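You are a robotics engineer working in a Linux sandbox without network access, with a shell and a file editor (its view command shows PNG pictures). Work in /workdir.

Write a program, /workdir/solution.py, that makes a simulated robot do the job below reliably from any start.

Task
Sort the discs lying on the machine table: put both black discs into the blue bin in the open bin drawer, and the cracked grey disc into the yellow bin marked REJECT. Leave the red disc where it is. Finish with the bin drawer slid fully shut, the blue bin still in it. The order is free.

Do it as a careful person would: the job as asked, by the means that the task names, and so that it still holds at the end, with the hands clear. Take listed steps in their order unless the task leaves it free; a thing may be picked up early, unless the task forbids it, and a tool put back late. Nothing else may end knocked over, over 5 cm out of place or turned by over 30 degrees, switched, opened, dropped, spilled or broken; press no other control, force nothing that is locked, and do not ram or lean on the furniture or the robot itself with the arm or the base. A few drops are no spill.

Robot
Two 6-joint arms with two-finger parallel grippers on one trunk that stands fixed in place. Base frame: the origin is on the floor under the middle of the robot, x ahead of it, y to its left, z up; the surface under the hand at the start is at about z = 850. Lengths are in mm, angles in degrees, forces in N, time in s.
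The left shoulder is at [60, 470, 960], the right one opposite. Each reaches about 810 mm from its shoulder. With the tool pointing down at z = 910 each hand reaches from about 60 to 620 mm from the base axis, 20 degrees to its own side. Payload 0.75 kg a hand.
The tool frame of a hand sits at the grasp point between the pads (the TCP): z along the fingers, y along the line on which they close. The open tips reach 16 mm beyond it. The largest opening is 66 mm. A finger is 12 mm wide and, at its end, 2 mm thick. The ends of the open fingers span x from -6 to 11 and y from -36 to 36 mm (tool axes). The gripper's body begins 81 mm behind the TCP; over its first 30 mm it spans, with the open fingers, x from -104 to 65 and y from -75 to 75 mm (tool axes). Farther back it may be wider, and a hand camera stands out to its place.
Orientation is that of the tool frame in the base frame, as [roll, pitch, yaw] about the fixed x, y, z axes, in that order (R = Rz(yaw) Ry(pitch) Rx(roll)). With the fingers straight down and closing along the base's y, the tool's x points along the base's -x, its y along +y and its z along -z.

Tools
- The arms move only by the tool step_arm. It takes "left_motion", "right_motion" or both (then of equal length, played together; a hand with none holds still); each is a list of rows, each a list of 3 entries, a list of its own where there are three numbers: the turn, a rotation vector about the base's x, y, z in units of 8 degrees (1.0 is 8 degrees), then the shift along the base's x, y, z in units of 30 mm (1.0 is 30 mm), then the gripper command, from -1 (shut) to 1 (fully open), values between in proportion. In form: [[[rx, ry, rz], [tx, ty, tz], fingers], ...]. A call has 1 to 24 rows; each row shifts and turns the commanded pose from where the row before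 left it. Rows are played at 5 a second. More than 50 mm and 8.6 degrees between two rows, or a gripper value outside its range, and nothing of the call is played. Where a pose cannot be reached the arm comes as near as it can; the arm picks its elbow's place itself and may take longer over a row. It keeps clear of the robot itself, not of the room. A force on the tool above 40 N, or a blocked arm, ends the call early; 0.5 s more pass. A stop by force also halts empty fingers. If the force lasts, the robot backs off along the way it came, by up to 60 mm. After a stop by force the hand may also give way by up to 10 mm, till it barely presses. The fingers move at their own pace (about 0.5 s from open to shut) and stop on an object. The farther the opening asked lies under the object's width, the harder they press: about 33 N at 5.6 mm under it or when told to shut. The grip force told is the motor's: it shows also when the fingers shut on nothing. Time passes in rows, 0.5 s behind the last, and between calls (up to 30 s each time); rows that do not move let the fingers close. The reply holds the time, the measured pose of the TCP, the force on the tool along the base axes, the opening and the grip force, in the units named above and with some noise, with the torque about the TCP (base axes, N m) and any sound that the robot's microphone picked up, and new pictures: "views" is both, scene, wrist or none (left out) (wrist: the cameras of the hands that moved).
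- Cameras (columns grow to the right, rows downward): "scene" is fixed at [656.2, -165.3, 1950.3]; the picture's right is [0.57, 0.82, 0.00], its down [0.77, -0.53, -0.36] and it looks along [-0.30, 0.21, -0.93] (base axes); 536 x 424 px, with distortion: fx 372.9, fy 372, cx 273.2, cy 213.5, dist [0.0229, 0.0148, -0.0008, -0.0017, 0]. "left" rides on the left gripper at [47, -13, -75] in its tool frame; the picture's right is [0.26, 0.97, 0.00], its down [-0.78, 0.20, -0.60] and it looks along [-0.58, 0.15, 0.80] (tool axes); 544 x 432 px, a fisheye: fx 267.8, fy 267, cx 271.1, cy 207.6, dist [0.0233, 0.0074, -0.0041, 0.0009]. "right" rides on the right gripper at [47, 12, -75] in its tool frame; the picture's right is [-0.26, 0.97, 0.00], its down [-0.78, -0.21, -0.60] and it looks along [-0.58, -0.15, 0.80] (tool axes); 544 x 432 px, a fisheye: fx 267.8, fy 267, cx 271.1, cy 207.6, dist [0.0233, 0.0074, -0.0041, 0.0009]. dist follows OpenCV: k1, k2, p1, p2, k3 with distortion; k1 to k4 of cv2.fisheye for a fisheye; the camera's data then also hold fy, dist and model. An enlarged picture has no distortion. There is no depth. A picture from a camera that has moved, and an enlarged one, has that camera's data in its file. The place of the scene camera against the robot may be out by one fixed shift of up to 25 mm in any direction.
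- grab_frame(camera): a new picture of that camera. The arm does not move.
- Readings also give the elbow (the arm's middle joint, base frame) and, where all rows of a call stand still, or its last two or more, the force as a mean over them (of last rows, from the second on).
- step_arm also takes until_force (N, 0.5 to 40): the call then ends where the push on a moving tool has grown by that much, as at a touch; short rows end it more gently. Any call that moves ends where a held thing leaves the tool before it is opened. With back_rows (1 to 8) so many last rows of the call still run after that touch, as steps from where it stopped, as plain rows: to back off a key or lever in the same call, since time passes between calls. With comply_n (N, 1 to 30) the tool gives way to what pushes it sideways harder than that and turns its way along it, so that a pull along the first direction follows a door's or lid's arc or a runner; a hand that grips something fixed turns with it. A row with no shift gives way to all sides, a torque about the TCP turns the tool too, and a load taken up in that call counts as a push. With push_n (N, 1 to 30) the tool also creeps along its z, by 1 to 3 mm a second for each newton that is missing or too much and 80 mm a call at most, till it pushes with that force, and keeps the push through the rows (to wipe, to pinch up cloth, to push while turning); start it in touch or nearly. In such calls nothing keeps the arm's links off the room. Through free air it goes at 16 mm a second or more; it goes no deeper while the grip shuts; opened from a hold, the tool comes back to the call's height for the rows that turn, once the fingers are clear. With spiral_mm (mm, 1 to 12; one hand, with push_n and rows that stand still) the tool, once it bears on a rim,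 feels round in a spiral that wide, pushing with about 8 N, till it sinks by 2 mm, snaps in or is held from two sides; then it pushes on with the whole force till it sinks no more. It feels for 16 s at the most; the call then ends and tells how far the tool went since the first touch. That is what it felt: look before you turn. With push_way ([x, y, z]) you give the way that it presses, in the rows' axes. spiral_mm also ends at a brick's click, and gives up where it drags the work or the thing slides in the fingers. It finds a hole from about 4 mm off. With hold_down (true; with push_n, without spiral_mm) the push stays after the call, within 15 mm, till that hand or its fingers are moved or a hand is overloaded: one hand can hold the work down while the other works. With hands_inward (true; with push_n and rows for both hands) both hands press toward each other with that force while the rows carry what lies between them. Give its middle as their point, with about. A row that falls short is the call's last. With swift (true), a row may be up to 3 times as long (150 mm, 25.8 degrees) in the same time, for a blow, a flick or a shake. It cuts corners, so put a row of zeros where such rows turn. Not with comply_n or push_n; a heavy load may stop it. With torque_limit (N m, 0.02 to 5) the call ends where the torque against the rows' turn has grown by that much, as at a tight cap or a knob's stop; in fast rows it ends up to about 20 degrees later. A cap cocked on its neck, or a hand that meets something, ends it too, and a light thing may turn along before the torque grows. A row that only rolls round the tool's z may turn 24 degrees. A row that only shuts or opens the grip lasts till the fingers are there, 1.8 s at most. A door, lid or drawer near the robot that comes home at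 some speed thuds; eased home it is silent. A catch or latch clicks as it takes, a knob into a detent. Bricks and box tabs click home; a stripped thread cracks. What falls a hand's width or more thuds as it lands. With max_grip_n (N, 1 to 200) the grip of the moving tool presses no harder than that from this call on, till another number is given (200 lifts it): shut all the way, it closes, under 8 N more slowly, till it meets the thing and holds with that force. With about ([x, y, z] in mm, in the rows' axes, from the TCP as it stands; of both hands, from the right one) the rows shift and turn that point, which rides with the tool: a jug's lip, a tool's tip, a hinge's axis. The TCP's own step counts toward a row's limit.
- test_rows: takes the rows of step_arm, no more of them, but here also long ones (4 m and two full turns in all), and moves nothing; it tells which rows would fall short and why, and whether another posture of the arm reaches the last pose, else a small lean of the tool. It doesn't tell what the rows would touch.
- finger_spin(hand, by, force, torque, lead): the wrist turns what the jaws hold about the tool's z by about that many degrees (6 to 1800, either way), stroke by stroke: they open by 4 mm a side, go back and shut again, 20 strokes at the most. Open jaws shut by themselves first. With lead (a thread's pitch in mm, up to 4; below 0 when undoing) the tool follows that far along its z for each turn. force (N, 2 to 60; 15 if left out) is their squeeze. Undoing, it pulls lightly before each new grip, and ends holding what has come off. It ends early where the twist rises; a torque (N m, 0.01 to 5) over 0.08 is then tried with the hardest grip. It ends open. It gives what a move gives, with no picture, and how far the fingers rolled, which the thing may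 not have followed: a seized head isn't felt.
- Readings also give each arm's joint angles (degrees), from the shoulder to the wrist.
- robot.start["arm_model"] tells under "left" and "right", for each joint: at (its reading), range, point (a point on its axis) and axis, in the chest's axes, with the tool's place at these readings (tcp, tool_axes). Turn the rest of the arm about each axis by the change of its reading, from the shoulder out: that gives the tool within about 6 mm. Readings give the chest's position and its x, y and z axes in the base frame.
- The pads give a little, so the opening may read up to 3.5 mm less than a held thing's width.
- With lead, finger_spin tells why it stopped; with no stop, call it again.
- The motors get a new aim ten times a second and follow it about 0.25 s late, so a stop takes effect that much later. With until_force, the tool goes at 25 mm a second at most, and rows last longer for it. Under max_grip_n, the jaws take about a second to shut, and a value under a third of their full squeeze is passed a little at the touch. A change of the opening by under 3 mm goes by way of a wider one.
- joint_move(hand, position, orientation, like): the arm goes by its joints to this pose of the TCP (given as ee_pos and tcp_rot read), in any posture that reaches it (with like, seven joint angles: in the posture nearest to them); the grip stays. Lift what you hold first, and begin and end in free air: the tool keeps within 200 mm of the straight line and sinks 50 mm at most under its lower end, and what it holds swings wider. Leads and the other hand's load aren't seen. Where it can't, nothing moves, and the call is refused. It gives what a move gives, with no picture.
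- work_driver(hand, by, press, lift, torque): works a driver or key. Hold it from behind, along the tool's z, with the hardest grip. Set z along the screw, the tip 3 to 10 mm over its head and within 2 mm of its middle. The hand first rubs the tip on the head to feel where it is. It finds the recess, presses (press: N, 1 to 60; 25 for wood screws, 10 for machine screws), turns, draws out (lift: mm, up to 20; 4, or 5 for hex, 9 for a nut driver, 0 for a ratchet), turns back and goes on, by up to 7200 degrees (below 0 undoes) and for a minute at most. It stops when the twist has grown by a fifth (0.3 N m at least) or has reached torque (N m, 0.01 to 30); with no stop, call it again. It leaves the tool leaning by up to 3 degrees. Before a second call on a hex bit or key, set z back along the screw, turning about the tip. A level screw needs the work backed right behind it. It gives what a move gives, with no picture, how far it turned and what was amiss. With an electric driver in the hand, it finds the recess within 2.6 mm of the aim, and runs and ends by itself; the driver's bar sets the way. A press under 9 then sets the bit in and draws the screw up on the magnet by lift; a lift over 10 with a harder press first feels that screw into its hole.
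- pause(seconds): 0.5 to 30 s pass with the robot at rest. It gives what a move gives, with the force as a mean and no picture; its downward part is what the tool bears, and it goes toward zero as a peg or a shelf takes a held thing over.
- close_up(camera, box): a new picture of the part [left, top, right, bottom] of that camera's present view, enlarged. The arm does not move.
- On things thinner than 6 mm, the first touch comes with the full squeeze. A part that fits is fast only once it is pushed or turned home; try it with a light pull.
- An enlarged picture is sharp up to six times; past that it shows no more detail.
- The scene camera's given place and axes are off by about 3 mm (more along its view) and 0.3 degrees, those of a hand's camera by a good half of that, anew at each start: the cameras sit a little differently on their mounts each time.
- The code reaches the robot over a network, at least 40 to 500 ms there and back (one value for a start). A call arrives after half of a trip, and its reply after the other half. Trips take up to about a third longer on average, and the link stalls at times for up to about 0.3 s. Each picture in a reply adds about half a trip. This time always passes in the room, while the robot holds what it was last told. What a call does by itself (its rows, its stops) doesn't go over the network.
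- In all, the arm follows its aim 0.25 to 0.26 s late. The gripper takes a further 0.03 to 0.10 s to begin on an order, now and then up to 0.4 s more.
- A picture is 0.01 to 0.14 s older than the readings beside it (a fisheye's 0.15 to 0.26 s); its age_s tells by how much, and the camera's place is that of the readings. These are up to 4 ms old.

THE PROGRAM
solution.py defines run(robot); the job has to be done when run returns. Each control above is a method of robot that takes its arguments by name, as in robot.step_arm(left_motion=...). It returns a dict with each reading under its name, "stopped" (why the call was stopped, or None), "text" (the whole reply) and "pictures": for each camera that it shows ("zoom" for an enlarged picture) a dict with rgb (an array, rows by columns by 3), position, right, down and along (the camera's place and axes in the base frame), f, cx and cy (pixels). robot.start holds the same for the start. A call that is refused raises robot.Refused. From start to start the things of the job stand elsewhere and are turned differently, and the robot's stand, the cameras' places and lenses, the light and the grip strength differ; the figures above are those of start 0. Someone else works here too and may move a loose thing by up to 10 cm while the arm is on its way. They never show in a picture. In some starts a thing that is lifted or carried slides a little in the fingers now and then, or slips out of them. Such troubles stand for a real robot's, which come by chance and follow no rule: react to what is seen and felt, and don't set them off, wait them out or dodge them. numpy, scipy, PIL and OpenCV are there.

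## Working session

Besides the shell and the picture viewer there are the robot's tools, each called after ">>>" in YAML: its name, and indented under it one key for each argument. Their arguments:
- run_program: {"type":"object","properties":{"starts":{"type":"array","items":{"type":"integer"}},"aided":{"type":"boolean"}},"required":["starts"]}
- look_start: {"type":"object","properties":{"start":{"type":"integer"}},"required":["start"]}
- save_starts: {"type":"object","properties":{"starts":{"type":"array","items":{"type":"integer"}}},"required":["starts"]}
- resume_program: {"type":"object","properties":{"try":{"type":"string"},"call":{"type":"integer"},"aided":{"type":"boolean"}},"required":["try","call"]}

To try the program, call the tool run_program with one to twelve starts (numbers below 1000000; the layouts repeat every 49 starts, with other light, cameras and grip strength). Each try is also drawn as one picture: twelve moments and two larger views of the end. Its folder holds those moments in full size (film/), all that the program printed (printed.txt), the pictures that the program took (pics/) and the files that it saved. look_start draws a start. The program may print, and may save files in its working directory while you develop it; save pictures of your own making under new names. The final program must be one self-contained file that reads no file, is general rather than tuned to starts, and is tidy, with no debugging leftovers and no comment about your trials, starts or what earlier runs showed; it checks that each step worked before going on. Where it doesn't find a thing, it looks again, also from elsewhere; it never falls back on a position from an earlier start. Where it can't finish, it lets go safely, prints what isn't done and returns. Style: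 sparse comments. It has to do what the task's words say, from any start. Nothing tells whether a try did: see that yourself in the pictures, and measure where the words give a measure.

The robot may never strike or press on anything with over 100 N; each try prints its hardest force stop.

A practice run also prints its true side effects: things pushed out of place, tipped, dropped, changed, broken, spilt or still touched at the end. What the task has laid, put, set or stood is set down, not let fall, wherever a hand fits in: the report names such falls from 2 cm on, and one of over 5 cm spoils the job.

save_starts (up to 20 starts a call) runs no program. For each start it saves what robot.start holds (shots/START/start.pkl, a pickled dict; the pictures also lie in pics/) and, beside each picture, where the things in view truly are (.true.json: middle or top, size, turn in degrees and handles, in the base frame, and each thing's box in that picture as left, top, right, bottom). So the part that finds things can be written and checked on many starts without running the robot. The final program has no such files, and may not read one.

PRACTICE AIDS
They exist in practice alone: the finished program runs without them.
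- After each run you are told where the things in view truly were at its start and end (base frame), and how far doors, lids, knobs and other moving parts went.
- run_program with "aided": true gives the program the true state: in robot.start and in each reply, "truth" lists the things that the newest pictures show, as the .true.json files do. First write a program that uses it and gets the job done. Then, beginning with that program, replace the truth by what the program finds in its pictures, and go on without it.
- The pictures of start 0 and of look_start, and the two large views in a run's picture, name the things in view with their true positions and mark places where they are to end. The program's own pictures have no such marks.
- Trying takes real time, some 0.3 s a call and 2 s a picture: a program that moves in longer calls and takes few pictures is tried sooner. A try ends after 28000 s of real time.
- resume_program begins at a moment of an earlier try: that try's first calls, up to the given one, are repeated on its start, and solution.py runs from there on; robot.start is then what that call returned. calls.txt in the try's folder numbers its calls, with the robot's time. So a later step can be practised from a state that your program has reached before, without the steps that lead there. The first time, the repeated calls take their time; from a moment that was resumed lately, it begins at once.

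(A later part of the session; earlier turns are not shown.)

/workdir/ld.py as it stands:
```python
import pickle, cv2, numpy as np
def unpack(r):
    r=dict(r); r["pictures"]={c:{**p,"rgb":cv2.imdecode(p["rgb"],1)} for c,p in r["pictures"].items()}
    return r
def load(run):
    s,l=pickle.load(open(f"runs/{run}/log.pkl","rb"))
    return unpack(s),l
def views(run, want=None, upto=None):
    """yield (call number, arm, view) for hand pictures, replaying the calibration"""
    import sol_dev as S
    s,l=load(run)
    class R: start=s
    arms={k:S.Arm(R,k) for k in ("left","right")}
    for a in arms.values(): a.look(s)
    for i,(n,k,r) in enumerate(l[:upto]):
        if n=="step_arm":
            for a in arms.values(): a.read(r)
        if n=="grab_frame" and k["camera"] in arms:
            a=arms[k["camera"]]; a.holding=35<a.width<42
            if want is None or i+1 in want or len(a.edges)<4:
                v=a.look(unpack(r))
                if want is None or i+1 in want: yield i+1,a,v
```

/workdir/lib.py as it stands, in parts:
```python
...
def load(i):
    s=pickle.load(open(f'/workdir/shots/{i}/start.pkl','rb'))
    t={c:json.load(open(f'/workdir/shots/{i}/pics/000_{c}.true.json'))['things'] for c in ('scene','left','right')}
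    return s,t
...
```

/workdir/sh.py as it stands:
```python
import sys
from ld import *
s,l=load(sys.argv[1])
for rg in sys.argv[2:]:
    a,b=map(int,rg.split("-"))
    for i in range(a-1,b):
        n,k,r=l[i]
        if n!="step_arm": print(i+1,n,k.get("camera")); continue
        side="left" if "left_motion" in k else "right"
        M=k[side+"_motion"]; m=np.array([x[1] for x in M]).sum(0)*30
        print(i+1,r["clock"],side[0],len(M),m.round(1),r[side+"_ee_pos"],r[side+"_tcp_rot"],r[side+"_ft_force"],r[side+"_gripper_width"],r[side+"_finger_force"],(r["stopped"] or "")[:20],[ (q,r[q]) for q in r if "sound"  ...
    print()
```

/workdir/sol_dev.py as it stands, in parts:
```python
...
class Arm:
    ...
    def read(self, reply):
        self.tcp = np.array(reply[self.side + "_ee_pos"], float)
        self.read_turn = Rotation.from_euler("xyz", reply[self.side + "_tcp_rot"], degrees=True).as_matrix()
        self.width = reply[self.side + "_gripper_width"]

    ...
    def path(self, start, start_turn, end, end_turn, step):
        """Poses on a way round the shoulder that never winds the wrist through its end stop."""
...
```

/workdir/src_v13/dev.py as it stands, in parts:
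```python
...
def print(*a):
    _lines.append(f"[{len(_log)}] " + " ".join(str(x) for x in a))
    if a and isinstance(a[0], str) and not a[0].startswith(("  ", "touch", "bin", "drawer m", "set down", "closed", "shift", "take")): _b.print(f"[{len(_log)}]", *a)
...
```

View /workdir/runs/030_start157/film.png

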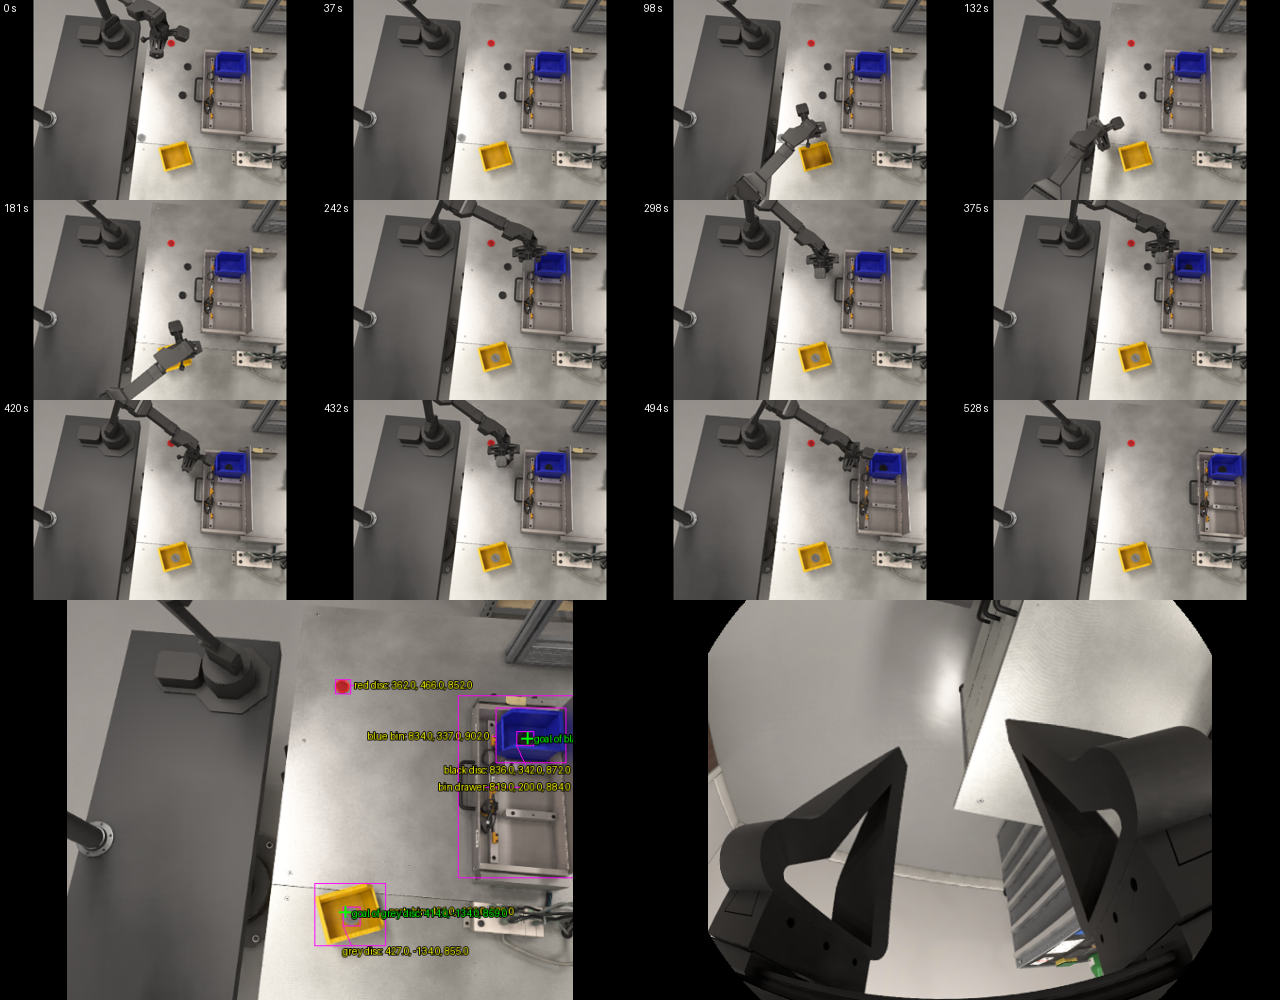

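```bash
cd /workdir && python3 sh.py 030_start147 54-71; python3 sh.py 030_start155 215-253; grep -v "settle\|moved\|  way" runs/030_start155/dev.txt | sed -n '/^\[263\]/,$p' | cut -c1-200 | head -60
```

```text
54 104.0 r 3 [  9.5  -9.7 -38.7] [320.4, 40.5, 894.8] [-174.7, 3.8, -133.8] [14.3, 31.4, 0.9] 64.0 0.0  []
55 105.0 r 1 [ 3.1  5.5 -0.3] [323.2, 46.2, 894.3] [-175.6, 6.1, -133.4] [13.7, 30.7, 0.1] 64.0 0.0  []
56 106.3 r 2 [0. 0. 0.] [323.4, 46.3, 894.4] [-175.6, 6.1, -133.4] [13.4, 29.1, 0.2] 64.0 0.1  []
57 grab_frame right
58 108.9 r 3 [  0.   -0.1 -13.4] [323.2, 45.9, 884.2] [-175.8, 6.5, -133.3] [12.6, 26.5, 1.0] 64.0 0.2  []
59 110.8 r 5 [  1.5   1.6 -12.1] [324.9, 47.7, 881.9] [-176.0, 7.2, -133.3] [-0.2, 2.2, 0.1] 64.0 0.1  []
60 111.8 r 1 [ 0.   0.  -2.5] [325.8, 48.4, 881.5] [-176.2, 7.5, -133.2] [5.7, 14.1, 3.4] 64.0 0.0  []
61 112.8 r 1 [ 0.   0.  -2.5] [325.6, 48.2, 878.8] [-176.2, 7.6, -133.3] [7.0, 15.6, 3.2] 64.0 0.0  []
62 113.9 r 1 [ 0.   0.  -2.5] [325.9, 48.8, 878.7] [-176.3, 7.8, -133.4] [4.4, 10.3, 3.5] 64.0 0.0  []
63 115.0 r 1 [ 0.   0.  -2.5] [326.0, 48.3, 876.1] [-176.3, 7.8, -133.3] [6.0, 11.9, 3.9] 64.0 0.1  []
64 116.1 r 1 [ 0.   0.  -2.5] [326.1, 47.7, 874.7] [-176.2, 7.7, -133.4] [-7.5, -14.6, -1.6] 64.0 0.0  []
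65 117.1 r 1 [ 0.   0.  -2.5] [325.9, 47.2, 874.8] [-176.1, 7.6, -133.4] [-5.7, -11.3, 0.4] 64.0 0.2  []
66 118.1 r 1 [ 0.   0.  -2.5] [326.3, 47.7, 874.8] [-176.1, 7.8, -133.4] [-3.4, -4.7, 2.7] 64.0 0.1  []
67 119.2 r 1 [ 0.   0.  -2.5] [327.0, 49.1, 874.3] [-176.3, 8.1, -133.4] [0.5, 1.3, 5.0] 64.0 0.1  []
68 120.2 r 1 [0. 0. 4.] [326.9, 48.9, 873.9] [-176.2, 8.0, -133.4] [-6.2, -12.4, 0.3] 64.0 0.0  []
69 121.3 r 2 [0. 0. 0.] [326.9, 48.9, 873.8] [-176.2, 8.0, -133.4] [-7.1, -11.8, 0.1] 64.0 0.1  []
70 grab_frame right
71 123.9 r 2 [0. 0. 0.] [326.5, 48.6, 873.5] [-176.2, 7.9, -133.4] [4.4, 8.4, 4.6] 0.1 25.4  []

215 316.2 l 4 [ 31.7 -15.9 -40. ] [461.9, -12.3, 905.9] [-179.3, 29.5, 150.7] [-14.7, 19.2, -0.8] 63.9 0.1  []
216 317.5 l 3 [ 10.6  -7.8 -19.7] [473.2, -19.7, 885.9] [-179.4, 30.0, 150.3] [-15.1, 20.2, 1.5] 63.9 0.0  []
217 318.6 l 2 [0. 0. 0.] [474.0, -20.3, 885.8] [-179.4, 30.1, 150.3] [-15.1, 19.5, -0.1] 63.9 0.0  []
218 grab_frame left
219 320.9 l 3 [ 3.9 -2.6 -8.9] [476.9, -21.9, 876.2] [-179.4, 30.0, 150.3] [-15.6, 21.1, 0.7] 63.9 0.0  []
220 322.4 l 4 [ 7.5 -4.8 -6.3] [485.3, -28.9, 870.2] [-179.1, 29.9, 150.4] [-19.1, 23.2, -1.0] 63.9 0.2  []
221 323.3 l 1 [ 0.   0.  -2.5] [485.6, -28.8, 870.3] [-179.1, 29.9, 150.4] [-9.0, 10.5, 2.8] 63.9 0.0  []
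222 324.2 l 1 [ 0.   0.  -2.5] [486.1, -29.0, 869.8] [-179.1, 30.0, 150.4] [-7.8, 8.5, 5.6] 63.9 0.1  []
223 325.1 l 1 [ 0.   0.  -2.5] [486.3, -29.3, 869.9] [-179.0, 30.1, 150.5] [-7.6, 8.9, 7.6] 64.0 0.6  []
224 325.9 l 1 [0. 0. 4.] [486.4, -29.4, 869.9] [-179.0, 30.1, 150.5] [-15.9, 19.1, 2.4] 63.9 0.2  []
225 327.0 l 2 [0. 0. 0.] [486.5, -29.4, 869.9] [-179.0, 30.1, 150.5] [-14.5, 16.4, 2.1] 63.9 0.1  []
226 grab_frame left
227 330.3 l 8 [-53.1  34.   88.5] [437.0, 5.4, 937.7] [-179.3, 27.7, 150.1] [10.9, -14.9, -3.3] 63.9 0.1  []
228 331.6 l 3 [ 23.6 -18.3 -27.9] [455.3, -10.3, 928.1] [-178.5, 30.5, 150.7] [-14.6, 17.9, -0.6] 63.9 0.0  []
229 333.2 l 5 [ 15.7  -8.6 -39.1] [472.2, -21.3, 888.4] [-179.2, 30.1, 150.4] [-15.8, 20.5, -0.3] 63.9 0.1  []
230 334.3 l 2 [0. 0. 0.] [472.7, -21.5, 888.5] [-179.2, 30.2, 150.4] [-14.6, 19.1, 0.5] 63.9 0.0  []
231 grab_frame left
232 336.7 l 3 [  4.6  -0.7 -11.5] [475.8, -22.0, 878.0] [-179.5, 29.9, 150.6] [-15.6, 20.6, 1.2] 63.9 0.0  []
233 338.2 l 4 [ 8. -4. -8.] [484.2, -26.7, 870.1] [-179.1, 30.1, 150.6] [-18.4, 23.7, -1.4] 63.9 0.0  []
234 339.1 l 1 [ 0.   0.  -2.5] [484.6, -26.5, 870.0] [-179.0, 30.0, 150.7] [-10.7, 13.4, 2.1] 63.9 0.0  []
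235 340.0 l 1 [ 0.   0.  -2.5] [484.7, -26.5, 869.8] [-179.0, 30.0, 150.7] [-8.6, 10.4, 4.6] 64.0 0.1  []
236 340.9 l 1 [ 0.   0.  -2.5] [484.9, -27.0, 869.9] [-178.8, 30.2, 150.8] [-5.3, 5.2, 7.6] 64.1 0.4  []
237 341.8 l 1 [0. 0. 4.] [485.0, -27.0, 869.9] [-178.8, 30.2, 150.8] [-7.7, 7.8, 5.6] 64.1 0.5  []
238 342.9 l 2 [0. 0. 0.] [485.0, -27.1, 869.9] [-178.8, 30.2, 150.8] [-7.3, 7.5, 5.4] 64.1 0.4  []
239 grab_frame left
240 346.1 l 8 [-51.8  31.6  89.8] [438.1, 4.7, 938.0] [-179.4, 28.2, 150.2] [15.4, -19.5, -1.0] 63.9 0.1  []
241 347.4 l 3 [ 22.7 -17.7 -28.4] [454.1, -10.1, 927.3] [-178.4, 30.2, 150.8] [-15.1, 18.8, -0.5] 63.9 0.0  []
242 349.1 l 5 [ 17.1  -8.9 -38.5] [470.5, -20.2, 890.0] [-178.9, 30.0, 150.7] [-16.3, 19.6, 0.5] 63.9 0.1  []
243 350.2 l 2 [0. 0. 0.] [471.3, -20.3, 890.2] [-178.9, 30.2, 150.7] [-11.0, 13.8, 1.0] 63.9 0.0  []
244 grab_frame left
245 352.5 l 3 [  6.2  -2.1 -13.4] [477.8, -22.3, 876.4] [-179.2, 29.9, 150.6] [-16.5, 22.6, 0.1] 63.9 0.0  []
246 354.0 l 4 [ 6.2 -3.9 -6.6] [483.5, -27.2, 869.8] [-179.2, 30.1, 150.5] [-18.9, 24.4, -1.1] 63.9 0.1  []
247 354.9 l 1 [ 0.   0.  -2.5] [483.7, -27.2, 869.7] [-179.2, 30.1, 150.5] [-8.9, 10.0, 3.9] 63.9 0.0  []
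248 355.8 l 1 [ 0.   0.  -2.5] [484.0, -27.7, 869.7] [-179.1, 30.3, 150.5] [-4.7, 4.9, 6.9] 64.0 0.2  []
249 356.7 l 1 [ 0.   0.  -2.5] [484.4, -27.8, 870.0] [-179.0, 30.3, 150.6] [-10.5, 10.4, 7.5] 64.1 0.7  []
250 357.6 l 1 [0. 0. 4.] [484.5, -27.9, 870.0] [-179.0, 30.3, 150.6] [-17.4, 21.0, 4.7] 64.0 0.1  []
251 358.6 l 2 [0. 0. 0.] [484.7, -28.0, 870.1] [-179.0, 30.4, 150.7] [-15.8, 19.3, 3.3] 64.0 0.8  []
252 grab_frame left
253 361.9 l 8 [-52.1  32.4  90.5] [438.0, 4.0, 937.1] [-179.4, 27.7, 150.1] [12.3, -17.5, -2.9] 63.9 0.1  []

[263]   survey [506. 199. 886.] {'blue': Bin([663.5 335.6 862. ] -0.1 m0.85), 'yellow': Bin([ 427.2 -468.1  850. ] 102.0 m0.96)} [red([367. 231. 855.] 0.94 s0.90), black([481. -28. 855.] 0.89 s0.26)]
[263]   choices [(51, 'left', 'black', array([481., -28.]), array([ 0.25, -0.43, -0.87]), 52.0, True), (69, 'right', 'black', array([481., -28.]), array([ 0.21,  0.12, -0.97]), 64.0, False)]
[263] take left black [481. -28.] direct
[267] bin blue Bin([666.  332.3 859.5] -0.1 m1.00) was Bin([663.5 335.6 862. ] -0.1 m0.85)
[267] set down 12.173107407139756 [ 9.    4.   15.47] [ 0.25 -0.06 -0.97] [ 0.01  1.   -0.06]
[301]   spot [black([487. -36. 850.] 0.74 s0.28)]
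[305]   spot [black([487. -35. 852.] 0.79 s0.27)]
[313]   spot [black([487. -34. 853.] 0.74 s0.30)]
[313] touch miss [-8.   1.2 -1.1] tilt [-0.5 -0.9  0.1] foot [486.7 -33.6 848.2] lag [-0.9 -2.9  0.6]
[318]   spot [black([487. -34. 852.] 0.81 s0.26)]
[327]   spot [black([486. -33. 853.] 0.74 s0.30)]
[327] touch miss [-7.7  0.6 -1.5] tilt [-0.2 -0.8 -0.4] foot [486.2 -33.5 847.9] lag [-0.4 -4.1 -0.7]
[332]   spot [black([487. -34. 852.] 0.80 s0.26)]
[340]   spot [black([486. -34. 853.] 0.71 s0.30)]
[340] touch miss [-5.8  0.9 -2.6] tilt [-0.2 -0.6  0.1] foot [486.3 -33.7 848. ] lag [ 0.2 -4.9  1.5]
[341] Looking again: the fingers did not come down beside the disc
[351]   survey [506. 199. 886.] {'blue': Bin([663.5 335.5 862. ] -0.2 m0.85), 'yellow': Bin([ 427.2 -468.1  850. ] 101.9 m0.96)} [red([367. 231. 855.] 0.94 s0.90), black([481. -28. 855.] 0.89 s0.26)]
[351]   choices [(78, 'left', 'black', array([481., -28.]), array([ 0.64,  0.  , -0.77]), 64.0, True), (69, 'right', 'black', array([481., -28.]), array([ 0.21,  0.12, -0.97]), 64.0, False)]
[351] take right black [481. -28.] relay
[357]   spot [black([481. -27. 850.] 0.61 s0.27)]
[361]   spot [black([480. -27. 852.] 0.71 s0.22)]
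[371]   spot [black([479. -27. 853.] 0.73 s0.24)]
[371] touch miss [-4.1  0.6 -1.2] tilt [-0.2 -0.8  0.4] foot [479.3 -26.8 848.4] lag [-0.2 -0.8  2.5]
[372] closed 39.0
[375]   carry [486.97 -24.81 871.51] [ 0.25  3.26 22.53]
[377]   carry [426.99  -7.86 871.04] [-2.84  1.41 25.49]
[379]   carry [362.79   0.39 874.87] [-4.03 -0.05 24.63]
[381]   carry [300.71  -1.76 875.1 ] [-3.73  1.75 23.53]
[408]   survey [506. 199. 886.] {'blue': Bin([663.6 335.4 862. ] -0.1 m0.85), 'yellow': Bin([ 427.2 -468.1  850. ] 102.0 m0.96)} [red([367. 231. 855.] 0.94 s0.90), black([297.   3. 855.] 0.90 s0.27)]
[408]   choices [(9, 'left', 'black', array([297.,   3.]), array([ 0.,  0., -1.]), 64.0, True), (65, 'right', 'black', array([297.,   3.]), array([ 0.,  0., -1.]), 64.0, False)]
[408] take left black [297.   3.] direct
[412] bin blue Bin([666.1 332.2 859.5] -0.1 m1.00) was Bin([663.6 335.4 862. ] -0.1 m0.85)
[412] set down 12.195782288511056 [ 9.    4.   15.47] [ 0.25 -0.06 -0.97] [ 0.01  1.   -0.06]
[442]   spot [black([299.   2. 847.] 0.75 s0.29)]
[446]   spot [black([300.   2. 848.] 0.80 s0.29)]
[454]   spot [black([300.   2. 850.] 0.79 s0.24)]
[454] touch miss [ 1.1 -2.7 -7.2] tilt [ 0.4 -0.2  0.7] foot [299.7   1.7 844.8] lag [ 1.7 -1.8 -8. ]
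[455] closed 39.1
[459]   carry [297.78   0.19 871.1 ] [-0.49 -7.45 24.66]
[461]   carry [385.81 107.76 887.07] [ 1.32 -2.09 15.12]
[463]   carry [437.59 235.35 883.96] [ 2.14 -1.68 12.2 ]
[465]   carry [451.85 336.97 886.53] [ 0.86 -0.68  9.66]
[467]   stepped True [ -0.93   0.17 -24.48] 39.21697100690017 [0.37 0.16 0.06] [ 2.78 -0.9   4.36]
[468]   lower 9 [-0.   2.  -2.7] [0.1 0.  0.1] [ 1.5 -1.   1.3]
[469]   lower 0 [ 0.2  2.3 -0.6] [-0.6 -0.2 -0. ] [-0.3 -1.4  0.2]
[475]   covered 1618
[483]   survey [506. 199. 886.] {'blue': Bin([663.8 335.5 862. ] -0.2 m0.85), 'yellow': Bin([ 427.2 -468.1  850. ] 102.0 m0.96)} [red([367. 231. 855.] 0.94 s0.90)]
[489]   survey [506. 199. 886.] {'blue': Bin([663.6 335.5 862. ] -0.2 m0.85), 'yellow': Bin([ 427.2 -468.1  850. ] 102.0 m0.96)} [red([367. 231. 855.] 0.94 s0.90)]
[493]   push [-191.1   -2.2    0.3] [ 4.5 -2.3  2.8] True
[494]   push [-167.2   -2.     0.2] [ 4.6 -0.4  2.6] True
[495]   push [-145.5   -1.1   -0.8] [6.8 0.7 3.3] True
[496]   push [-121.8   -0.2   -1.6] [7.1 0.9 4.8] True
[497]   push [-98.6   0.   -1.6] [7.9 0.9 6.4] True
[498]   push [-74.6   0.1  -1.7] [7.8 0.8 8. ] True
[499]   push [-49.6   0.2  -1.9] [6.8 0.7 9.9] True
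[500]   push [-25.6   0.4  -0.9] [ 6.8  0.2 10.7] True
[501]   push [-15.7   0.4  -0.2] [ 6.5 -0.2 10.9] True
[502]   push [-13.2   0.3   0.3] [ 6.1 -0.4 10.7] True
[503]   push [-11.6   0.4   0.4] [ 6.5 -0.8 10.3] True
[504]   push [-7.  -0.2  2.8] [ 4.  -0.6  7.6] True
```

```bash
cd /workdir && cat > t35.py <<'E'
import glob,os,re,pickle,numpy as np
np.set_printoptions(precision=0,suppress=True,linewidth=220)
rows=[]
for d in sorted(glob.glob("runs/02[357]*")+glob.glob("runs/030*")):
    if not os.path.exists(d+"/log.pkl"): continue
    s,l=pickle.load(open(d+"/log.pkl","rb"))
    txt=open(d+"/dev.txt").read().splitlines()
    for q,t in enumerate(txt):
        m=re.match(r"\[(\d+)\] touch miss \[(.*?)\].*lag \[(.*?)\]",t)
        if not m: continue
        i=int(m.group(1)); miss=np.array(m.group(2).split(),float); lag=np.array(m.group(3).split(),float)
        nxt=txt[q+1]
        w=float(nxt.split()[-1]) if "closed" in nxt else None
        j=i-1
        def small(j):
            n,k,r=l[j]
            if n!="step_arm": return False
            M=k.get("left_motion") or k.get("right_motion")
            return len(M)==1 and abs(M[0][1][2]*30+2.5)<1e-6
        while not small(j): j-=1
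        e=j
        while small(j): j-=1
        side="left" if "left_motion" in l[e][1] else "right"
        z=np.array([l[a][2][side+"_ee_pos"][2] for a in range(j,e+1)]); f=np.array([l[a][2][side+"_ft_force"][2] for a in range(j,e+1)])
        rows.append((os.path.basename(d),i,miss,lag,w,z,f,bool(l[e][2]["stopped"])))
pickle.dump(rows,open("presses.pkl","wb"))
for r in rows:
    print(r[0][:3],r[0][9:],r[1],"miss",r[2],"lagz %.0f"%r[3][2],"w",r[4],"STOP" if r[7] else "","dz",np.round(np.diff(r[5])*10),"f",r[6])
E
python3 t35.py
```

```text
023 0 68 miss [-2.  1. -3.] lagz -2 w 38.6  dz [-22.  -2. -15. -22. -20. -38.  -2.   0.   0.] f [-0.  4.  5.  6.  5.  5.  6. 10. 13. 17.]
023 0 145 miss [-0. -1. -0.] lagz -9 w 38.7  dz [-17. -27.   0.   0.  -1.] f [ 6.  6.  8. 14. 18. 22.]
023 0 224 miss [-2. -1. -2.] lagz -7 w 38.7  dz [-17.  -3. -12.  -4.  -1.   1.] f [ 1.  6.  6.  5.  7. 16. 18.]
023 15 75 miss [-1. -1.  3.] lagz -8 w 38.8  dz [-21. -27. -21. -41.   0.   0.   0.] f [ 5.  5.  6.  6.  9. 11. 15. 17.]
023 15 162 miss [-1. -0.  3.] lagz -8 w 38.4  dz [-24. -32. -26.  -4.   0.   0.] f [ 5.  6.  6.  6. 10. 13. 15.]
023 15 240 miss [ 1. -1. -3.] lagz -4 w 38.7  dz [-1.  0. -1.] f [ 1.  4.  8. 12.]
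023 15 321 miss [ 1. -1. -2.] lagz -8 w 38.7  dz [-29.  -2.  -2.   0.] f [ 6.  6.  8. 16. 18.]
023 33 70 miss [0. 0. 3.] lagz -5 w 39.2  dz [-22. -26. -26. -25.   0.  -1.   0.] f [ 7.  5.  6.  5.  8. 12. 17. 19.]
023 33 153 miss [ 1. -1. -4.] lagz -6 w 38.9  dz [-2. -1.  1.] f [ 9. 18. 21. 24.]
023 33 238 miss [ 0.  1. -6.] lagz -6 w 39.0  dz [-1. -1.  0.] f [11. 10. 15. 18.]
023 36 68 miss [ 1. -0. -0.] lagz -10 w 38.5  dz [-33. -15.  -1.  -1.   0.] f [ 4.  5.  6.  9. 12. 18.]
023 36 141 miss [ 1. -2. -1.] lagz -8 w 39.2  dz [-8. -5. -2.  0.] f [ 3.  6.  9. 16. 18.]
023 36 220 miss [ 1.  1. -2.] lagz -1 w 39.2  dz [-5.  0. -2.] f [-0.  6. 10. 16.]
023 46 68 miss [-1. -0. -0.] lagz -3 w 38.7  dz [ -9. -20. -10.   0.   0.   0.] f [-0.  2.  6. 12. 11. 18. 17.]
023 46 145 miss [-0.  1. -4.] lagz -0 w 39.0 STOP dz [-2. -1.  2.] f [10. 24. 33.  2.]
023 46 219 miss [ 0. -0. -5.] lagz -3 w 38.8  dz [ 0. -1.  0.] f [ 8.  4. 11. 15.]
023 6 75 miss [-1.  0.  2.] lagz -12 w None  dz [-26. -22. -26. -11.  -1.   0.  -1.] f [ 8.  8.  6.  7. 15. 23. 29. 38.]
023 6 154 miss [-2. -0. -5.] lagz -5 w 39.0  dz [-2. -1. -1.] f [ 4.  8. 11. 17.]
023 6 234 miss [-6. -2. -3.] lagz -3 w None  dz [-1. -2.  5.] f [0. 4. 6. 8.]
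023 6 247 miss [-5. -1. -3.] lagz -4 w None  dz [ 0. -1.  0.] f [0. 2. 6. 8.]
023 6 260 miss [-4. -1. -4.] lagz -4 w 39.1  dz [-1.  1.  2.] f [2. 4. 7. 9.]
025 84 69 miss [-1.  0.  0.] lagz -13 w 38.7  dz [-22. -27. -14.   0.  -1.   0.] f [ 7.  7.  6. 11. 20. 24. 27.]
025 84 143 miss [ 1. -0. -4.] lagz -7 w 38.8  dz [-1. -1.  0.] f [ 6. 11. 17. 20.]
025 84 218 miss [-1.  0. -4.] lagz -1 w 38.8  dz [ 0. -5.  0.] f [-2.  3.  8. 15.]
025 85 73 miss [1. 1. 1.] lagz -9 w 39.0  dz [-29. -23.  -1.   0.   0.] f [ 7.  6.  7. 13. 16. 18.]
025 85 148 miss [-1. -0. -3.] lagz -10 w 39.1  dz [-9.  0. -2. -4.] f [ 6. 10. 12. 18. 20.]
025 85 229 miss [ 0. -1. -3.] lagz -4 w 38.8  dz [-1.  0. -1.] f [ 0.  3.  5. 16.]
025 86 73 miss [-0.  1.  2.] lagz -6 w 38.7  dz [-22. -24. -23. -20.  -1.   0.   0.] f [ 5.  6.  6.  6. 10. 14. 21. 23.]
025 86 160 miss [-1. -1. -2.] lagz -10 w None  dz [-25.  -1.  -2.   0.] f [ 7.  9. 17. 25. 35.]
025 86 243 miss [-2. -1. -2.] lagz -10 w 39.0  dz [-17. -18.  -1.  -1.   0.] f [ 6.  6. 12. 17. 21. 26.]
025 86 318 miss [-3.  0. -3.] lagz 1 w 38.7  dz [-6. -1.  0.] f [1. 4. 5. 9.]
025 86 392 miss [-2.  1. -3.] lagz -10 w 39.0  dz [-18.  -6. -20. -25. -32.  -4.   0.   0.] f [-1.  5.  5.  6.  5.  5. 10. 16. 18.]
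025 87 77 miss [-1.  1.  0.] lagz -1 w 38.9  dz [  3.  -2. -22.  -6.  -1.   0.] f [-2.  5.  7.  6. 11. 15. 16.]
025 87 156 miss [ 1.  1. -1.] lagz -8 w 39.2  dz [-28.  -1.   0.  -1.] f [ 7. 11. 19. 23. 32.]
025 87 207 miss [-1.  0. -1.] lagz -10 w 38.7  dz [-23. -10.   0.   0.   0.] f [ 7.  5. 10. 17. 18. 21.]
025 87 262 miss [-3. -2. -1.] lagz -5 w 38.8  dz [ -4. -25.   0.   1.   0.] f [ 3.  6. 12. 12. 15. 15.]
025 87 321 miss [ 2. -1. -1.] lagz -10 w 38.8  dz [-20. -11.   0.   0.   0.] f [ 6.  6. 15. 16. 16. 20.]
025 87 383 miss [ 0. -0. -1.] lagz -11 w 39.1  dz [-4. -8.  0.  0.  0.] f [ 6.  7. 10. 16. 20. 20.]
025 87 444 miss [-1. -0. -1.] lagz -9 w 39.1  dz [-17.  -4.   1.   0.] f [ 6.  6. 12. 16. 18.]
025 87 500 miss [-0. -0. -1.] lagz -10 w 39.1  dz [ -2. -17.   0.   0.   0.] f [ 4.  5.  6. 15. 18. 19.]
025 87 557 miss [-2. -0. -1.] lagz -12 w 39.3  dz [-24. -23.  -2.   0.   0.] f [ 6.  7.  7. 11. 16. 18.]
025 87 616 miss [-4. -1. -1.] lagz -14 w 39.0  dz [-21. -23. -14.  -1.   0.   0.] f [ 6.  6.  5.  6. 11. 17. 19.]
025 87 706 miss [ 0.  2. -1.] lagz -11 w 38.9  dz [-22.  -6.   0.   0.] f [ 5.  5. 10. 13. 17.]
025 88 82 miss [-2. -0. -2.] lagz -5 w 39.0  dz [-18. -18. -22. -23. -27. -32. -28. -20.  -1.   0.   0.] f [ 6.  5.  6.  6.  6.  6.  5.  6.  6. 12. 17. 15.]
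025 88 159 miss [ 0. -0. -1.] lagz -7 w 38.7  dz [-13.  -1.   0.   0.] f [ 3.  8. 11. 16. 20.]
025 88 236 miss [-0.  1. -2.] lagz -9 w None  dz [-28. -16.  -2.  -1.   0.] f [ 6.  7. 13. 23. 30. 39.]
025 89 74 miss [-0.  0.  0.] lagz 1 w 38.7  dz [-13. -53.  -8.  -2.  -1.   0.] f [ 5.  5.  4.  3. 12. 12. 15.]
025 89 151 miss [-0. -0. -4.] lagz -8 w 39.0  dz [-7. -4. -1.  0.] f [ 4.  6. 12. 17. 19.]
025 89 235 miss [-1. -0. -3.] lagz -9 w 38.9  dz [-13.  -1.  -1.   0.] f [ 5. 11. 16. 20. 22.]
025 90 71 miss [1. 1. 2.] lagz -7 w 38.6  dz [-22.  -7. -25. -21.  -5.   0.   0.] f [ 0.  5.  5.  4.  3.  9. 14. 16.]
025 90 123 miss [-0. -1.  2.] lagz -5 w 38.6  dz [-36.  -1.  -2.  -1.] f [ 6.  4.  9. 15. 17.]
025 90 179 miss [-1. -1.  2.] lagz -4 w 39.0  dz [-22. -20. -18.   0.  -1.   0.] f [ 7.  6.  6. 11. 12. 17. 20.]
025 90 262 miss [ 1. -1.  1.] lagz -2 w 39.1  dz [ -8. -28. -20.  -1.   0.   0.] f [ 6.  6.  7. 10. 14. 18. 21.]
025 90 318 miss [1. 1. 1.] lagz 1 w 39.0  dz [ -3. -17. -20. -28.  -7.   0.   0.] f [ 1.  5.  6.  5.  6. 16. 18. 18.]
025 90 375 miss [-0. -2.  2.] lagz 2 w 39.0  dz [-36.  -6. -32. -14.  -1.   0.   0.] f [ 6.  3.  6.  5.  9. 11. 15. 20.]
025 90 424 miss [-0. -0.  2.] lagz 4 w 39.0  dz [-31. -17.   0.  -1.   0.] f [ 6.  4. 11. 14. 15. 18.]
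025 90 481 miss [ 0. -2.  2.] lagz 4 w 38.6  dz [-32.  -9. -12.   0.   0.  -1.] f [ 2.  4.  6. 13. 16. 17. 19.]
025 90 537 miss [-1. -1.  2.] lagz 5 w 39.1  dz [-21. -17. -13.   0.   0.  -1.] f [ 2.  4.  6. 13. 13. 15. 18.]
025 90 592 miss [-2. -2.  2.] lagz 9 w 38.7  dz [-21. -18. -12.  -2.  -3.   0.] f [ 4.  5.  5.  6.  6.  9. 12.]
025 90 649 miss [-1. -1.  2.] lagz 8 w 38.9  dz [-20. -18.  -5.   0.   0.] f [ 7.  4.  6. 13. 17. 19.]
025 90 708 miss [-2. -2.  2.] lagz 7 w 39.0  dz [-24.  -3. -11. -27.   0.   0.   0.] f [ 4.  5.  6.  6. 10. 16. 17. 20.]
025 90 764 miss [2. 0. 1.] lagz 12 w 39.0  dz [-14.  -5.  -1.   0.] f [ 4.  5.  7. 11. 13.]
025 90 820 miss [-0. -1.  2.] lagz 6 w 39.0  dz [-54. -20. -10. -18.  -1.   1.   0.] f [ 7.  6.  5.  5.  8. 14. 18. 15.]
025 90 879 miss [-0.  0.  2.] lagz 8 w 38.8  dz [-36. -12. -15.  -1.  -1.  -1.] f [ 5.  3.  6.  9. 14. 17. 19.]
025 90 939 miss [-1.  0.  2.] lagz 10 w 38.6  dz [-46.  -8. -20.  -2.  -1.  -2.] f [ 7.  5.  6.  6.  8. 16. 18.]
025 90 997 miss [ 0. -0.  2.] lagz 12 w 39.0  dz [-16. -33.  -6. -20.  -1.   0.   0.] f [ 5.  6.  4.  6.  6. 10. 17. 20.]
025 90 1050 miss [ 1. -1.  2.] lagz 17 w 39.0  dz [-27.   0.   0.  -1.] f [ 5. 10. 13. 15. 17.]
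025 91 48 miss [-0.  0. -4.] lagz -8 w 39.0  dz [-7.  0.  0.  0.] f [ 7. 11. 15. 21. 24.]
025 91 128 miss [ 0. -1. -4.] lagz -4 w 39.0  dz [-8.  0.  0.  1.] f [ 6. 12. 13. 17. 15.]
025 91 179 miss [ 0. -1. -3.] lagz -4 w 39.2  dz [-23.  -2.  -1.  -1.] f [ 7.  8. 12. 16. 20.]
025 91 262 miss [-0. -1. -4.] lagz -8 w 38.9  dz [-18.   0.   0.   1.] f [ 6. 11. 16. 19. 20.]
025 91 337 miss [-4.  2.  1.] lagz 2 w 39.1  dz [-11. -11. -23.  -1.   2.  -1.] f [ 1.  4.  4.  5.  7. 10. 10.]
025 92 76 miss [-2. -0.  1.] lagz -4 w 38.6  dz [-19.   2.  -9.  -8.   0.   0.  -1.] f [-1.  0.  4.  7. 12. 16. 17. 18.]
025 92 151 miss [-1. -0. -5.] lagz -8 w 39.1  dz [-1. -1.  0.] f [ 9. 11. 16. 18.]
025 92 230 miss [-0. -1. -5.] lagz -11 w None  dz [-1. -1.  0.] f [11. 18. 23. 30.]
025 93 74 miss [ 1.  0. -1.] lagz -12 w 39.0  dz [-34. -23.   0.   0.   0.] f [ 6.  5.  8. 13. 17. 21.]
025 93 150 miss [-0. -0. -6.] lagz -10 w 38.9  dz [-1. -1.  0.] f [12. 16. 19. 21.]
025 93 213 miss [-3. -1. -6.] lagz -10 w 39.0  dz [-2. -1.  0.] f [ 7. 12. 17. 20.]
025 93 280 miss [-1.  0. -6.] lagz -23 w 38.9  dz [-1.  0. -1.] f [ 8. 10. 13. 19.]
025 93 327 miss [ 1. -0. -3.] lagz -10 w 39.0  dz [-8.  0. -1.  0.] f [ 5.  7. 13. 15. 18.]
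025 93 412 miss [-2. -1. -7.] lagz -18 w 39.5  dz [-1.  0. -2.] f [ 4.  7.  9. 12.]
025 94 103 miss [-1.  0. -3.] lagz -8 w 39.4  dz [-16.   0.  -1.   0.] f [ 6.  7. 14. 16. 20.]
025 94 183 miss [ 2.  1. -5.] lagz -4 w 38.8  dz [ 0. -3.  1.] f [ 3.  5. 14. 16.]
025 94 267 miss [-3.  4.  2.] lagz -11 w 38.7  dz [ -1. -10. -36.  -6. -27.  -1.   0.   0.] f [-1.  5.  6.  4.  6.  8.  9. 13. 16.]
025 95 68 miss [-1. -0.  3.] lagz -13 w 39.0  dz [-38. -10. -19.  -9.   0.   0.   0.] f [ 5.  5.  4.  5. 10. 15. 18. 18.]
025 95 142 miss [-0.  0. -4.] lagz 0 w 38.8 STOP dz [-17.  -1.  -2.   4.] f [ 7. 16. 23. 34.  5.]
025 95 216 miss [ 1. -2. -4.] lagz 10 w 39.2  dz [-24.   0.  -1.   0.] f [2. 6. 7. 7. 6.]
027 133 74 miss [-1.  1. -0.] lagz -15 w 39.2  dz [-20. -20. -10.   0.  -1.   0.] f [ 6.  6.  6. 13. 18. 25. 29.]
027 133 149 miss [-0. -0. -0.] lagz -10 w 39.1  dz [-23. -18.   0.  -1.   0.] f [ 6.  6.  9. 14. 19. 21.]
027 133 227 miss [-3. -3. -1.] lagz -3 w 39.3  dz [-21. -13.  -3.   0.  -1.] f [ 2.  3.  5.  8. 13. 17.]
027 134 68 miss [ 1. -0.  1.] lagz -12 w 38.7  dz [-26. -25. -16.  -1.   0.   0.] f [ 6.  6.  6.  8. 15. 17. 18.]
027 134 148 miss [ 0.  1. -2.] lagz -12 w 38.9  dz [-28. -17.  -1.  -2.   2.] f [ 4.  6.  9. 10. 18. 20.]
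027 134 228 miss [ 0.  0. -2.] lagz -8 w 39.2  dz [-2.  0. -3.] f [ 3.  8. 12. 17.]
027 135 78 miss [ 0. -0. -0.] lagz -3 w 38.7  dz [-34. -30.  -1.   0.  -1.] f [ 6.  6. 10. 12. 15. 18.]
027 135 162 miss [-2. -0. -2.] lagz -11 w None  dz [-25.  -4.  -1.  -3.] f [ 7.  7. 16. 23. 29.]
027 135 253 miss [-0.  1. -2.] lagz -6 w 39.2  dz [-15.  -1.   0.  -1.] f [ 6. 11. 15. 23. 29.]
027 136 96 miss [ 0.  0. -4.] lagz -7 w 39.0  dz [-6. -1. -1.] f [ 6. 13. 19. 28.]
027 136 174 miss [-3. -2. -4.] lagz -5 w 39.1  dz [-14.   0.  -1.   1.] f [ 5. 11. 15. 18. 20.]
027 136 241 miss [-2.  0.  1.] lagz 1 w 38.7  dz [ -4.  -7. -31.  -1.   0.  -1.] f [-1.  2.  4.  3.  7. 11. 14.]
027 137 83 miss [-2. -0.  4.] lagz -11 w 39.0  dz [-11. -10. -23. -17. -23. -28. -26. -21. -29. -41.  -1.  -1.   0.] f [ 4.  6.  6.  6.  6.  6.  5.  5.  6.  6.  4.  8. 14. 17.]
027 137 163 miss [-1. -1. -3.] lagz -8 w 39.0  dz [-23.   0.   0.   1.] f [ 6. 10. 16. 18. 22.]
027 137 239 miss [ 1. -1. -3.] lagz -11 w None  dz [-16.  -2.  -1.  -1.] f [ 7. 13. 22. 32. 39.]
027 138 71 miss [ 2. -0. -0.] lagz -1 w 39.0  dz [-14. -35.  -1.   0.  -1.] f [ 6.  5.  6.  8.  8. 15.]
027 138 148 miss [ 0.  0. -4.] lagz -6 w 39.1  dz [-13.  -6.   0.   0.] f [ 6.  5. 12. 16. 17.]
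027 138 232 miss [-0. -1. -4.] lagz -9 w 38.9  dz [-25.  -8.  -1.   0.   0.] f [ 5.  6. 10. 14. 18. 20.]
027 139 69 miss [-0.  0. -0.] lagz -3 w 38.9  dz [-18. -18.  -8.   0.   1.   0.] f [ 4.  5.  6. 13. 15. 17. 18.]
027 139 149 miss [-1.  0. -5.] lagz -9 w 38.7  dz [-13.  -2.  -1.   0.] f [ 6. 10. 15. 17. 21.]
027 139 234 miss [-2. -2. -4.] lagz -7 w 38.7  dz [-37.  -5. -22. -22. -28. -16.  -1.   0.   0.] f [ 3.  4.  6.  6.  6.  6. 10. 14. 19. 20.]
027 140 71 miss [-1. -0. -7.] lagz -9 w 38.9  dz [0. 0. 0.] f [12. 13. 20. 24.]
027 140 149 miss [ 0.  0. -6.] lagz -7 w 39.2  dz [-1. -1.  1.] f [ 5.  9. 13. 19.]
027 140 224 miss [-5.  4.  2.] lagz 3 w None  dz [ -3. -13. -30.  -3.   3.  -1.] f [ 1.  3.  6.  7.  7. 10. 10.]
027 140 239 miss [-3.  2. -0.] lagz 4 w 38.8  dz [-12. -34.   0.   3.   1.] f [ 2.  3.  4.  5.  6. 10.]
027 141 69 miss [-0. -1. -3.] lagz -8 w 38.8  dz [0. 1. 0.] f [-0.  6.  8.  1.]
027 141 147 miss [-2. -0. -7.] lagz -10 w 39.1  dz [0. 1. 0.] f [11. 14. 19. 20.]
027 141 231 miss [ 1. -2. -7.] lagz -12 w None  dz [-1. -1. -1.] f [10. 16. 22. 30.]
027 142 72 miss [-0.  0.  0.] lagz -14 w 39.2  dz [-28. -25. -13.  -1.   0.   1.] f [ 6.  6.  6.  9. 15. 19. 22.]
027 142 147 miss [ 0. -1. -5.] lagz -10 w 38.8  dz [-1. -2.  0.] f [ 9. 12. 17. 20.]
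027 142 196 miss [-0.  1. -2.] lagz -12 w 39.1  dz [-21. -18.   0.  -1.   0.] f [ 5.  6. 10. 15. 14. 16.]
027 142 280 miss [-1. -2. -5.] lagz -8 w 38.8  dz [-13.  -1.  -1.   0.] f [ 4. 10. 12. 14. 18.]
027 143 76 miss [-5.  2.  2.] lagz 1 w None  dz [-23. -16. -16.  -8.  -2.   0.   0.] f [-1.  4.  5.  5.  7. 12. 14. 14.]
027 143 93 miss [-2.  2.  0.] lagz 0 w 38.5  dz [-10.   0. -28. -17.   0.  -1.   0.] f [ 0.  3.  4.  4.  9.  9. 15. 16.]
027 143 186 miss [-0.  1.  0.] lagz -6 w 39.0  dz [-23. -18.   0.   0.   0.] f [ 6.  5.  8.  9. 16. 15.]
027 143 266 miss [-0.  2. -3.] lagz -2 w 38.6  dz [ -9. -36. -24.  -5.   0.   0.] f [ 2.  5.  4.  6. 13. 15. 16.]
027 144 67 miss [-1.  1. -1.] lagz -4 w 38.9  dz [-15. -23.  -3.  -1.   0.] f [ 5.  5.  4. 11. 16. 18.]
027 144 142 miss [ 1.  1. -1.] lagz -0 w 39.0 STOP dz [-24.  -2.  -1.   2.] f [ 8. 15. 23. 33.  4.]
027 144 219 miss [ 1.  0. -2.] lagz 16 w 39.0  dz [-23.  -9. -21.   0.   2.   0.] f [0. 0. 1. 2. 4. 4. 7.]
030 147 70 miss [-4. -1. -8.] lagz 7 w 0.1  dz [ -4. -27.  -1. -26. -14.   1.   0.  -5.] f [ 0.  3.  3.  4.  4. -2.  0.  3.  5.]
030 147 128 miss [-1.  0. -4.] lagz -8 w 39.0  dz [-1.  0.  0.] f [10. 13. 19. 23.]
030 147 204 miss [-3. -0. -5.] lagz -4 w 38.8  dz [-11.  -4.  -1.   1.] f [ 3.  5. 11. 13. 16.]
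030 147 284 miss [-1. -0.  1.] lagz -3 w 38.9  dz [-16.  -8. -10.  -3. -31. -13. -27. -32. -11.  -1.   1.   0.] f [ 4.  4.  4.  2.  5.  5.  5.  6.  6.  9. 15. 17. 18.]
030 148 79 miss [-1. -1. -1.] lagz -10 w None  dz [-24.  -9.  -1.   0.  -1.] f [ 7.  7. 13. 19. 24. 28.]
030 148 196 miss [-1. -0.  2.] lagz -6 w 38.8  dz [-25. -10. -22. -27. -22.  -3.   0.  -1.] f [ 3.  4.  5.  6.  6.  5. 11. 16. 18.]
030 148 282 miss [-2.  0.  5.] lagz -7 w 38.8  dz [-31. -21. -19. -27. -12.  -1.  -1.   0.] f [ 6.  6.  6.  7.  6. 12. 16. 19. 23.]
030 148 358 miss [-0.  0. -1.] lagz -3 w 39.1  dz [-22.  -7.  -1.  -1.] f [ 7.  6. 13. 19. 20.]
030 149 92 miss [-1. -0. -2.] lagz -9 w 38.9  dz [-27. -14.  -2.   0.   0.] f [ 5.  4. 10. 17. 17. 21.]
030 149 170 miss [-0. -1. -3.] lagz -2 w 39.1  dz [-1.  0.  0.] f [ 0.  6.  9. 12.]
030 149 238 miss [-1.  0. -0.] lagz -11 w 38.6  dz [-16. -27.  -5.   0.   0.] f [ 5.  5.  7. 13. 14. 17.]
030 150 67 miss [-1. -1.  6.] lagz -11 w 38.7  dz [-29. -29. -32. -20.  -2.   0.  -1.] f [ 6.  7.  7.  5.  7. 12. 17. 18.]
030 150 140 miss [-0. -1. -7.] lagz -7 w 39.0  dz [-7. -1.  0.] f [ 6. 12. 17. 21.]
030 150 215 miss [-0. -1. -5.] lagz -7 w 38.8  dz [ 0. -1. -1.] f [ 9. 13. 17. 19.]
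030 151 73 miss [ 1.  0. -2.] lagz -6 w 39.2  dz [-20.  -1.   1.   0.] f [ 5.  7. 12. 11. 14.]
030 151 151 miss [-0.  0. -2.] lagz -10 w 39.2  dz [-18.  -9.  -1.   0.   1.] f [ 5.  6. 12. 18. 23. 29.]
030 151 224 miss [-4.  1. -0.] lagz -6 w 38.9  dz [-24. -20. -15.  -7.  -5.  -1.] f [ 2.  1.  2.  4.  6. 12. 16.]
030 152 68 miss [ 0.  1. -1.] lagz -12 w 38.9  dz [-16. -31.  -3.   0.  -1.] f [ 5.  6.  5. 14. 18. 20.]
030 152 142 miss [-1. -0. -4.] lagz -6 w 39.1  dz [0. 0. 0.] f [ 4.  9. 15. 17.]
030 152 218 miss [-1.  0. -4.] lagz -9 w 39.1  dz [-20.   0.  -1.   1.] f [ 7. 10. 16. 21. 27.]
030 153 74 miss [-1.  0.  2.] lagz -10 w None  dz [-23. -23. -27.  -1.  -1.   0.] f [ 7.  7.  7. 10. 18. 26. 32.]
030 153 154 miss [-4. -1. -2.] lagz -3 w 38.5  dz [-16.  -3.  -1.   1.] f [ 0.  2.  8. 14. 14.]
030 153 232 miss [-5. -1. -2.] lagz 1 w None  dz [-5. -1.  1.] f [1. 1. 4. 7.]
030 153 245 miss [-3. -1. -3.] lagz 0 w 39.0  dz [-2.  0.  1.] f [0. 2. 6. 9.]
030 154 66 miss [-0. -1.  1.] lagz -12 w 39.0  dz [-18. -28. -16.   0.   0.   0.] f [ 6.  6.  6.  9. 13. 17. 20.]
030 154 141 miss [-1. -0. -1.] lagz -0 w 38.7 STOP dz [-24. -10.  -1.   0.   0.] f [ 8.  7. 18. 28. 38.  1.]
030 154 217 miss [-4. -1. -2.] lagz -3 w 39.1  dz [  2.  -9. -21.   0.  -1.  -1.] f [ 0.  3.  6.  8. 12. 14. 17.]
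030 155 69 miss [-1. -1.  1.] lagz -11 w None  dz [-16. -37. -22.  -1.  -1.   0.] f [ 6.  6.  8. 10. 19. 26. 34.]
030 155 147 miss [-1. -0. -6.] lagz -7 w 39.1  dz [-1.  0. -2.] f [ 2.  4.  8. 11.]
030 155 226 miss [-7. -1. -2.] lagz 2 w None  dz [ 1. -5.  1.] f [-1.  3.  6.  8.]
030 155 239 miss [-4. -0. -4.] lagz 0 w None  dz [-1. -2.  1.] f [-1.  2.  5.  8.]
030 155 252 miss [-5. -1. -4.] lagz -1 w None  dz [-1.  0.  3.] f [-1.  4.  7.  8.]
030 155 313 miss [-8.  1. -1.] lagz 1 w None  dz [-2.  0.  0.] f [-0.  3.  5.  7.]
030 155 327 miss [-8.  1. -2.] lagz -1 w None  dz [-13.   0.  -2.   1.] f [-1.  1.  4.  8.  9.]
030 155 340 miss [-6.  1. -3.] lagz 2 w None  dz [-5. -1. -1.] f [-1.  2.  3.  8.]
030 155 371 miss [-4.  1. -1.] lagz 2 w 39.0  dz [ -7. -34.   5.  -2.   0.] f [ 0.  2.  2.  5. 13. 16.]
030 155 454 miss [ 1. -3. -7.] lagz -8 w 39.1  dz [ 0. -1.  1.] f [ 5.  8. 13. 19.]
030 156 76 miss [-0.  1. -0.] lagz -8 w 38.7  dz [-28. -25. -22.  -2.   0.   0.] f [ 6.  6.  6.  9. 15. 17. 18.]
030 156 151 miss [-0.  0. -2.] lagz -9 w 39.2  dz [-20.  -1.  -1.   1.] f [ 7. 12. 17. 21. 29.]
030 156 227 miss [ 0.  0. -3.] lagz -4 w 38.9  dz [-1.  0. -2.] f [ 4.  7. 11. 15.]
030 157 76 miss [-1. -0. -0.] lagz -4 w 39.0  dz [-29. -17.  -2.  -1.  -1.] f [ 6.  5.  6. 11. 18. 19.]
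030 157 152 miss [-1. -1. -2.] lagz -6 w 38.9  dz [-22.  -3.   0.   0.] f [ 6.  6. 12. 15. 20.]
030 157 228 miss [-1. -0. -2.] lagz -9 w 39.2  dz [-29.  -4.  -1.   0.] f [ 5.  6. 10. 15. 20.]
030 158 71 miss [-0. -0.  1.] lagz -10 w 39.0  dz [-22. -32. -12.   0.   0.   0.] f [ 6.  6.  6. 11. 18. 22. 29.]
030 158 143 miss [-1. -2. -4.] lagz -9 w 39.1  dz [-16.  -1.  -1.   2.] f [ 6.  8. 12. 16. 18.]
030 158 191 miss [ 1.  2. -2.] lagz -7 w 38.8  dz [-20.   0.  -2.   1.] f [ 5.  7. 10. 17. 20.]
030 158 268 miss [-0.  0. -3.] lagz -10 w 39.3  dz [-20.   0.   0.   0.] f [ 6.  9. 12. 13. 16.]
```

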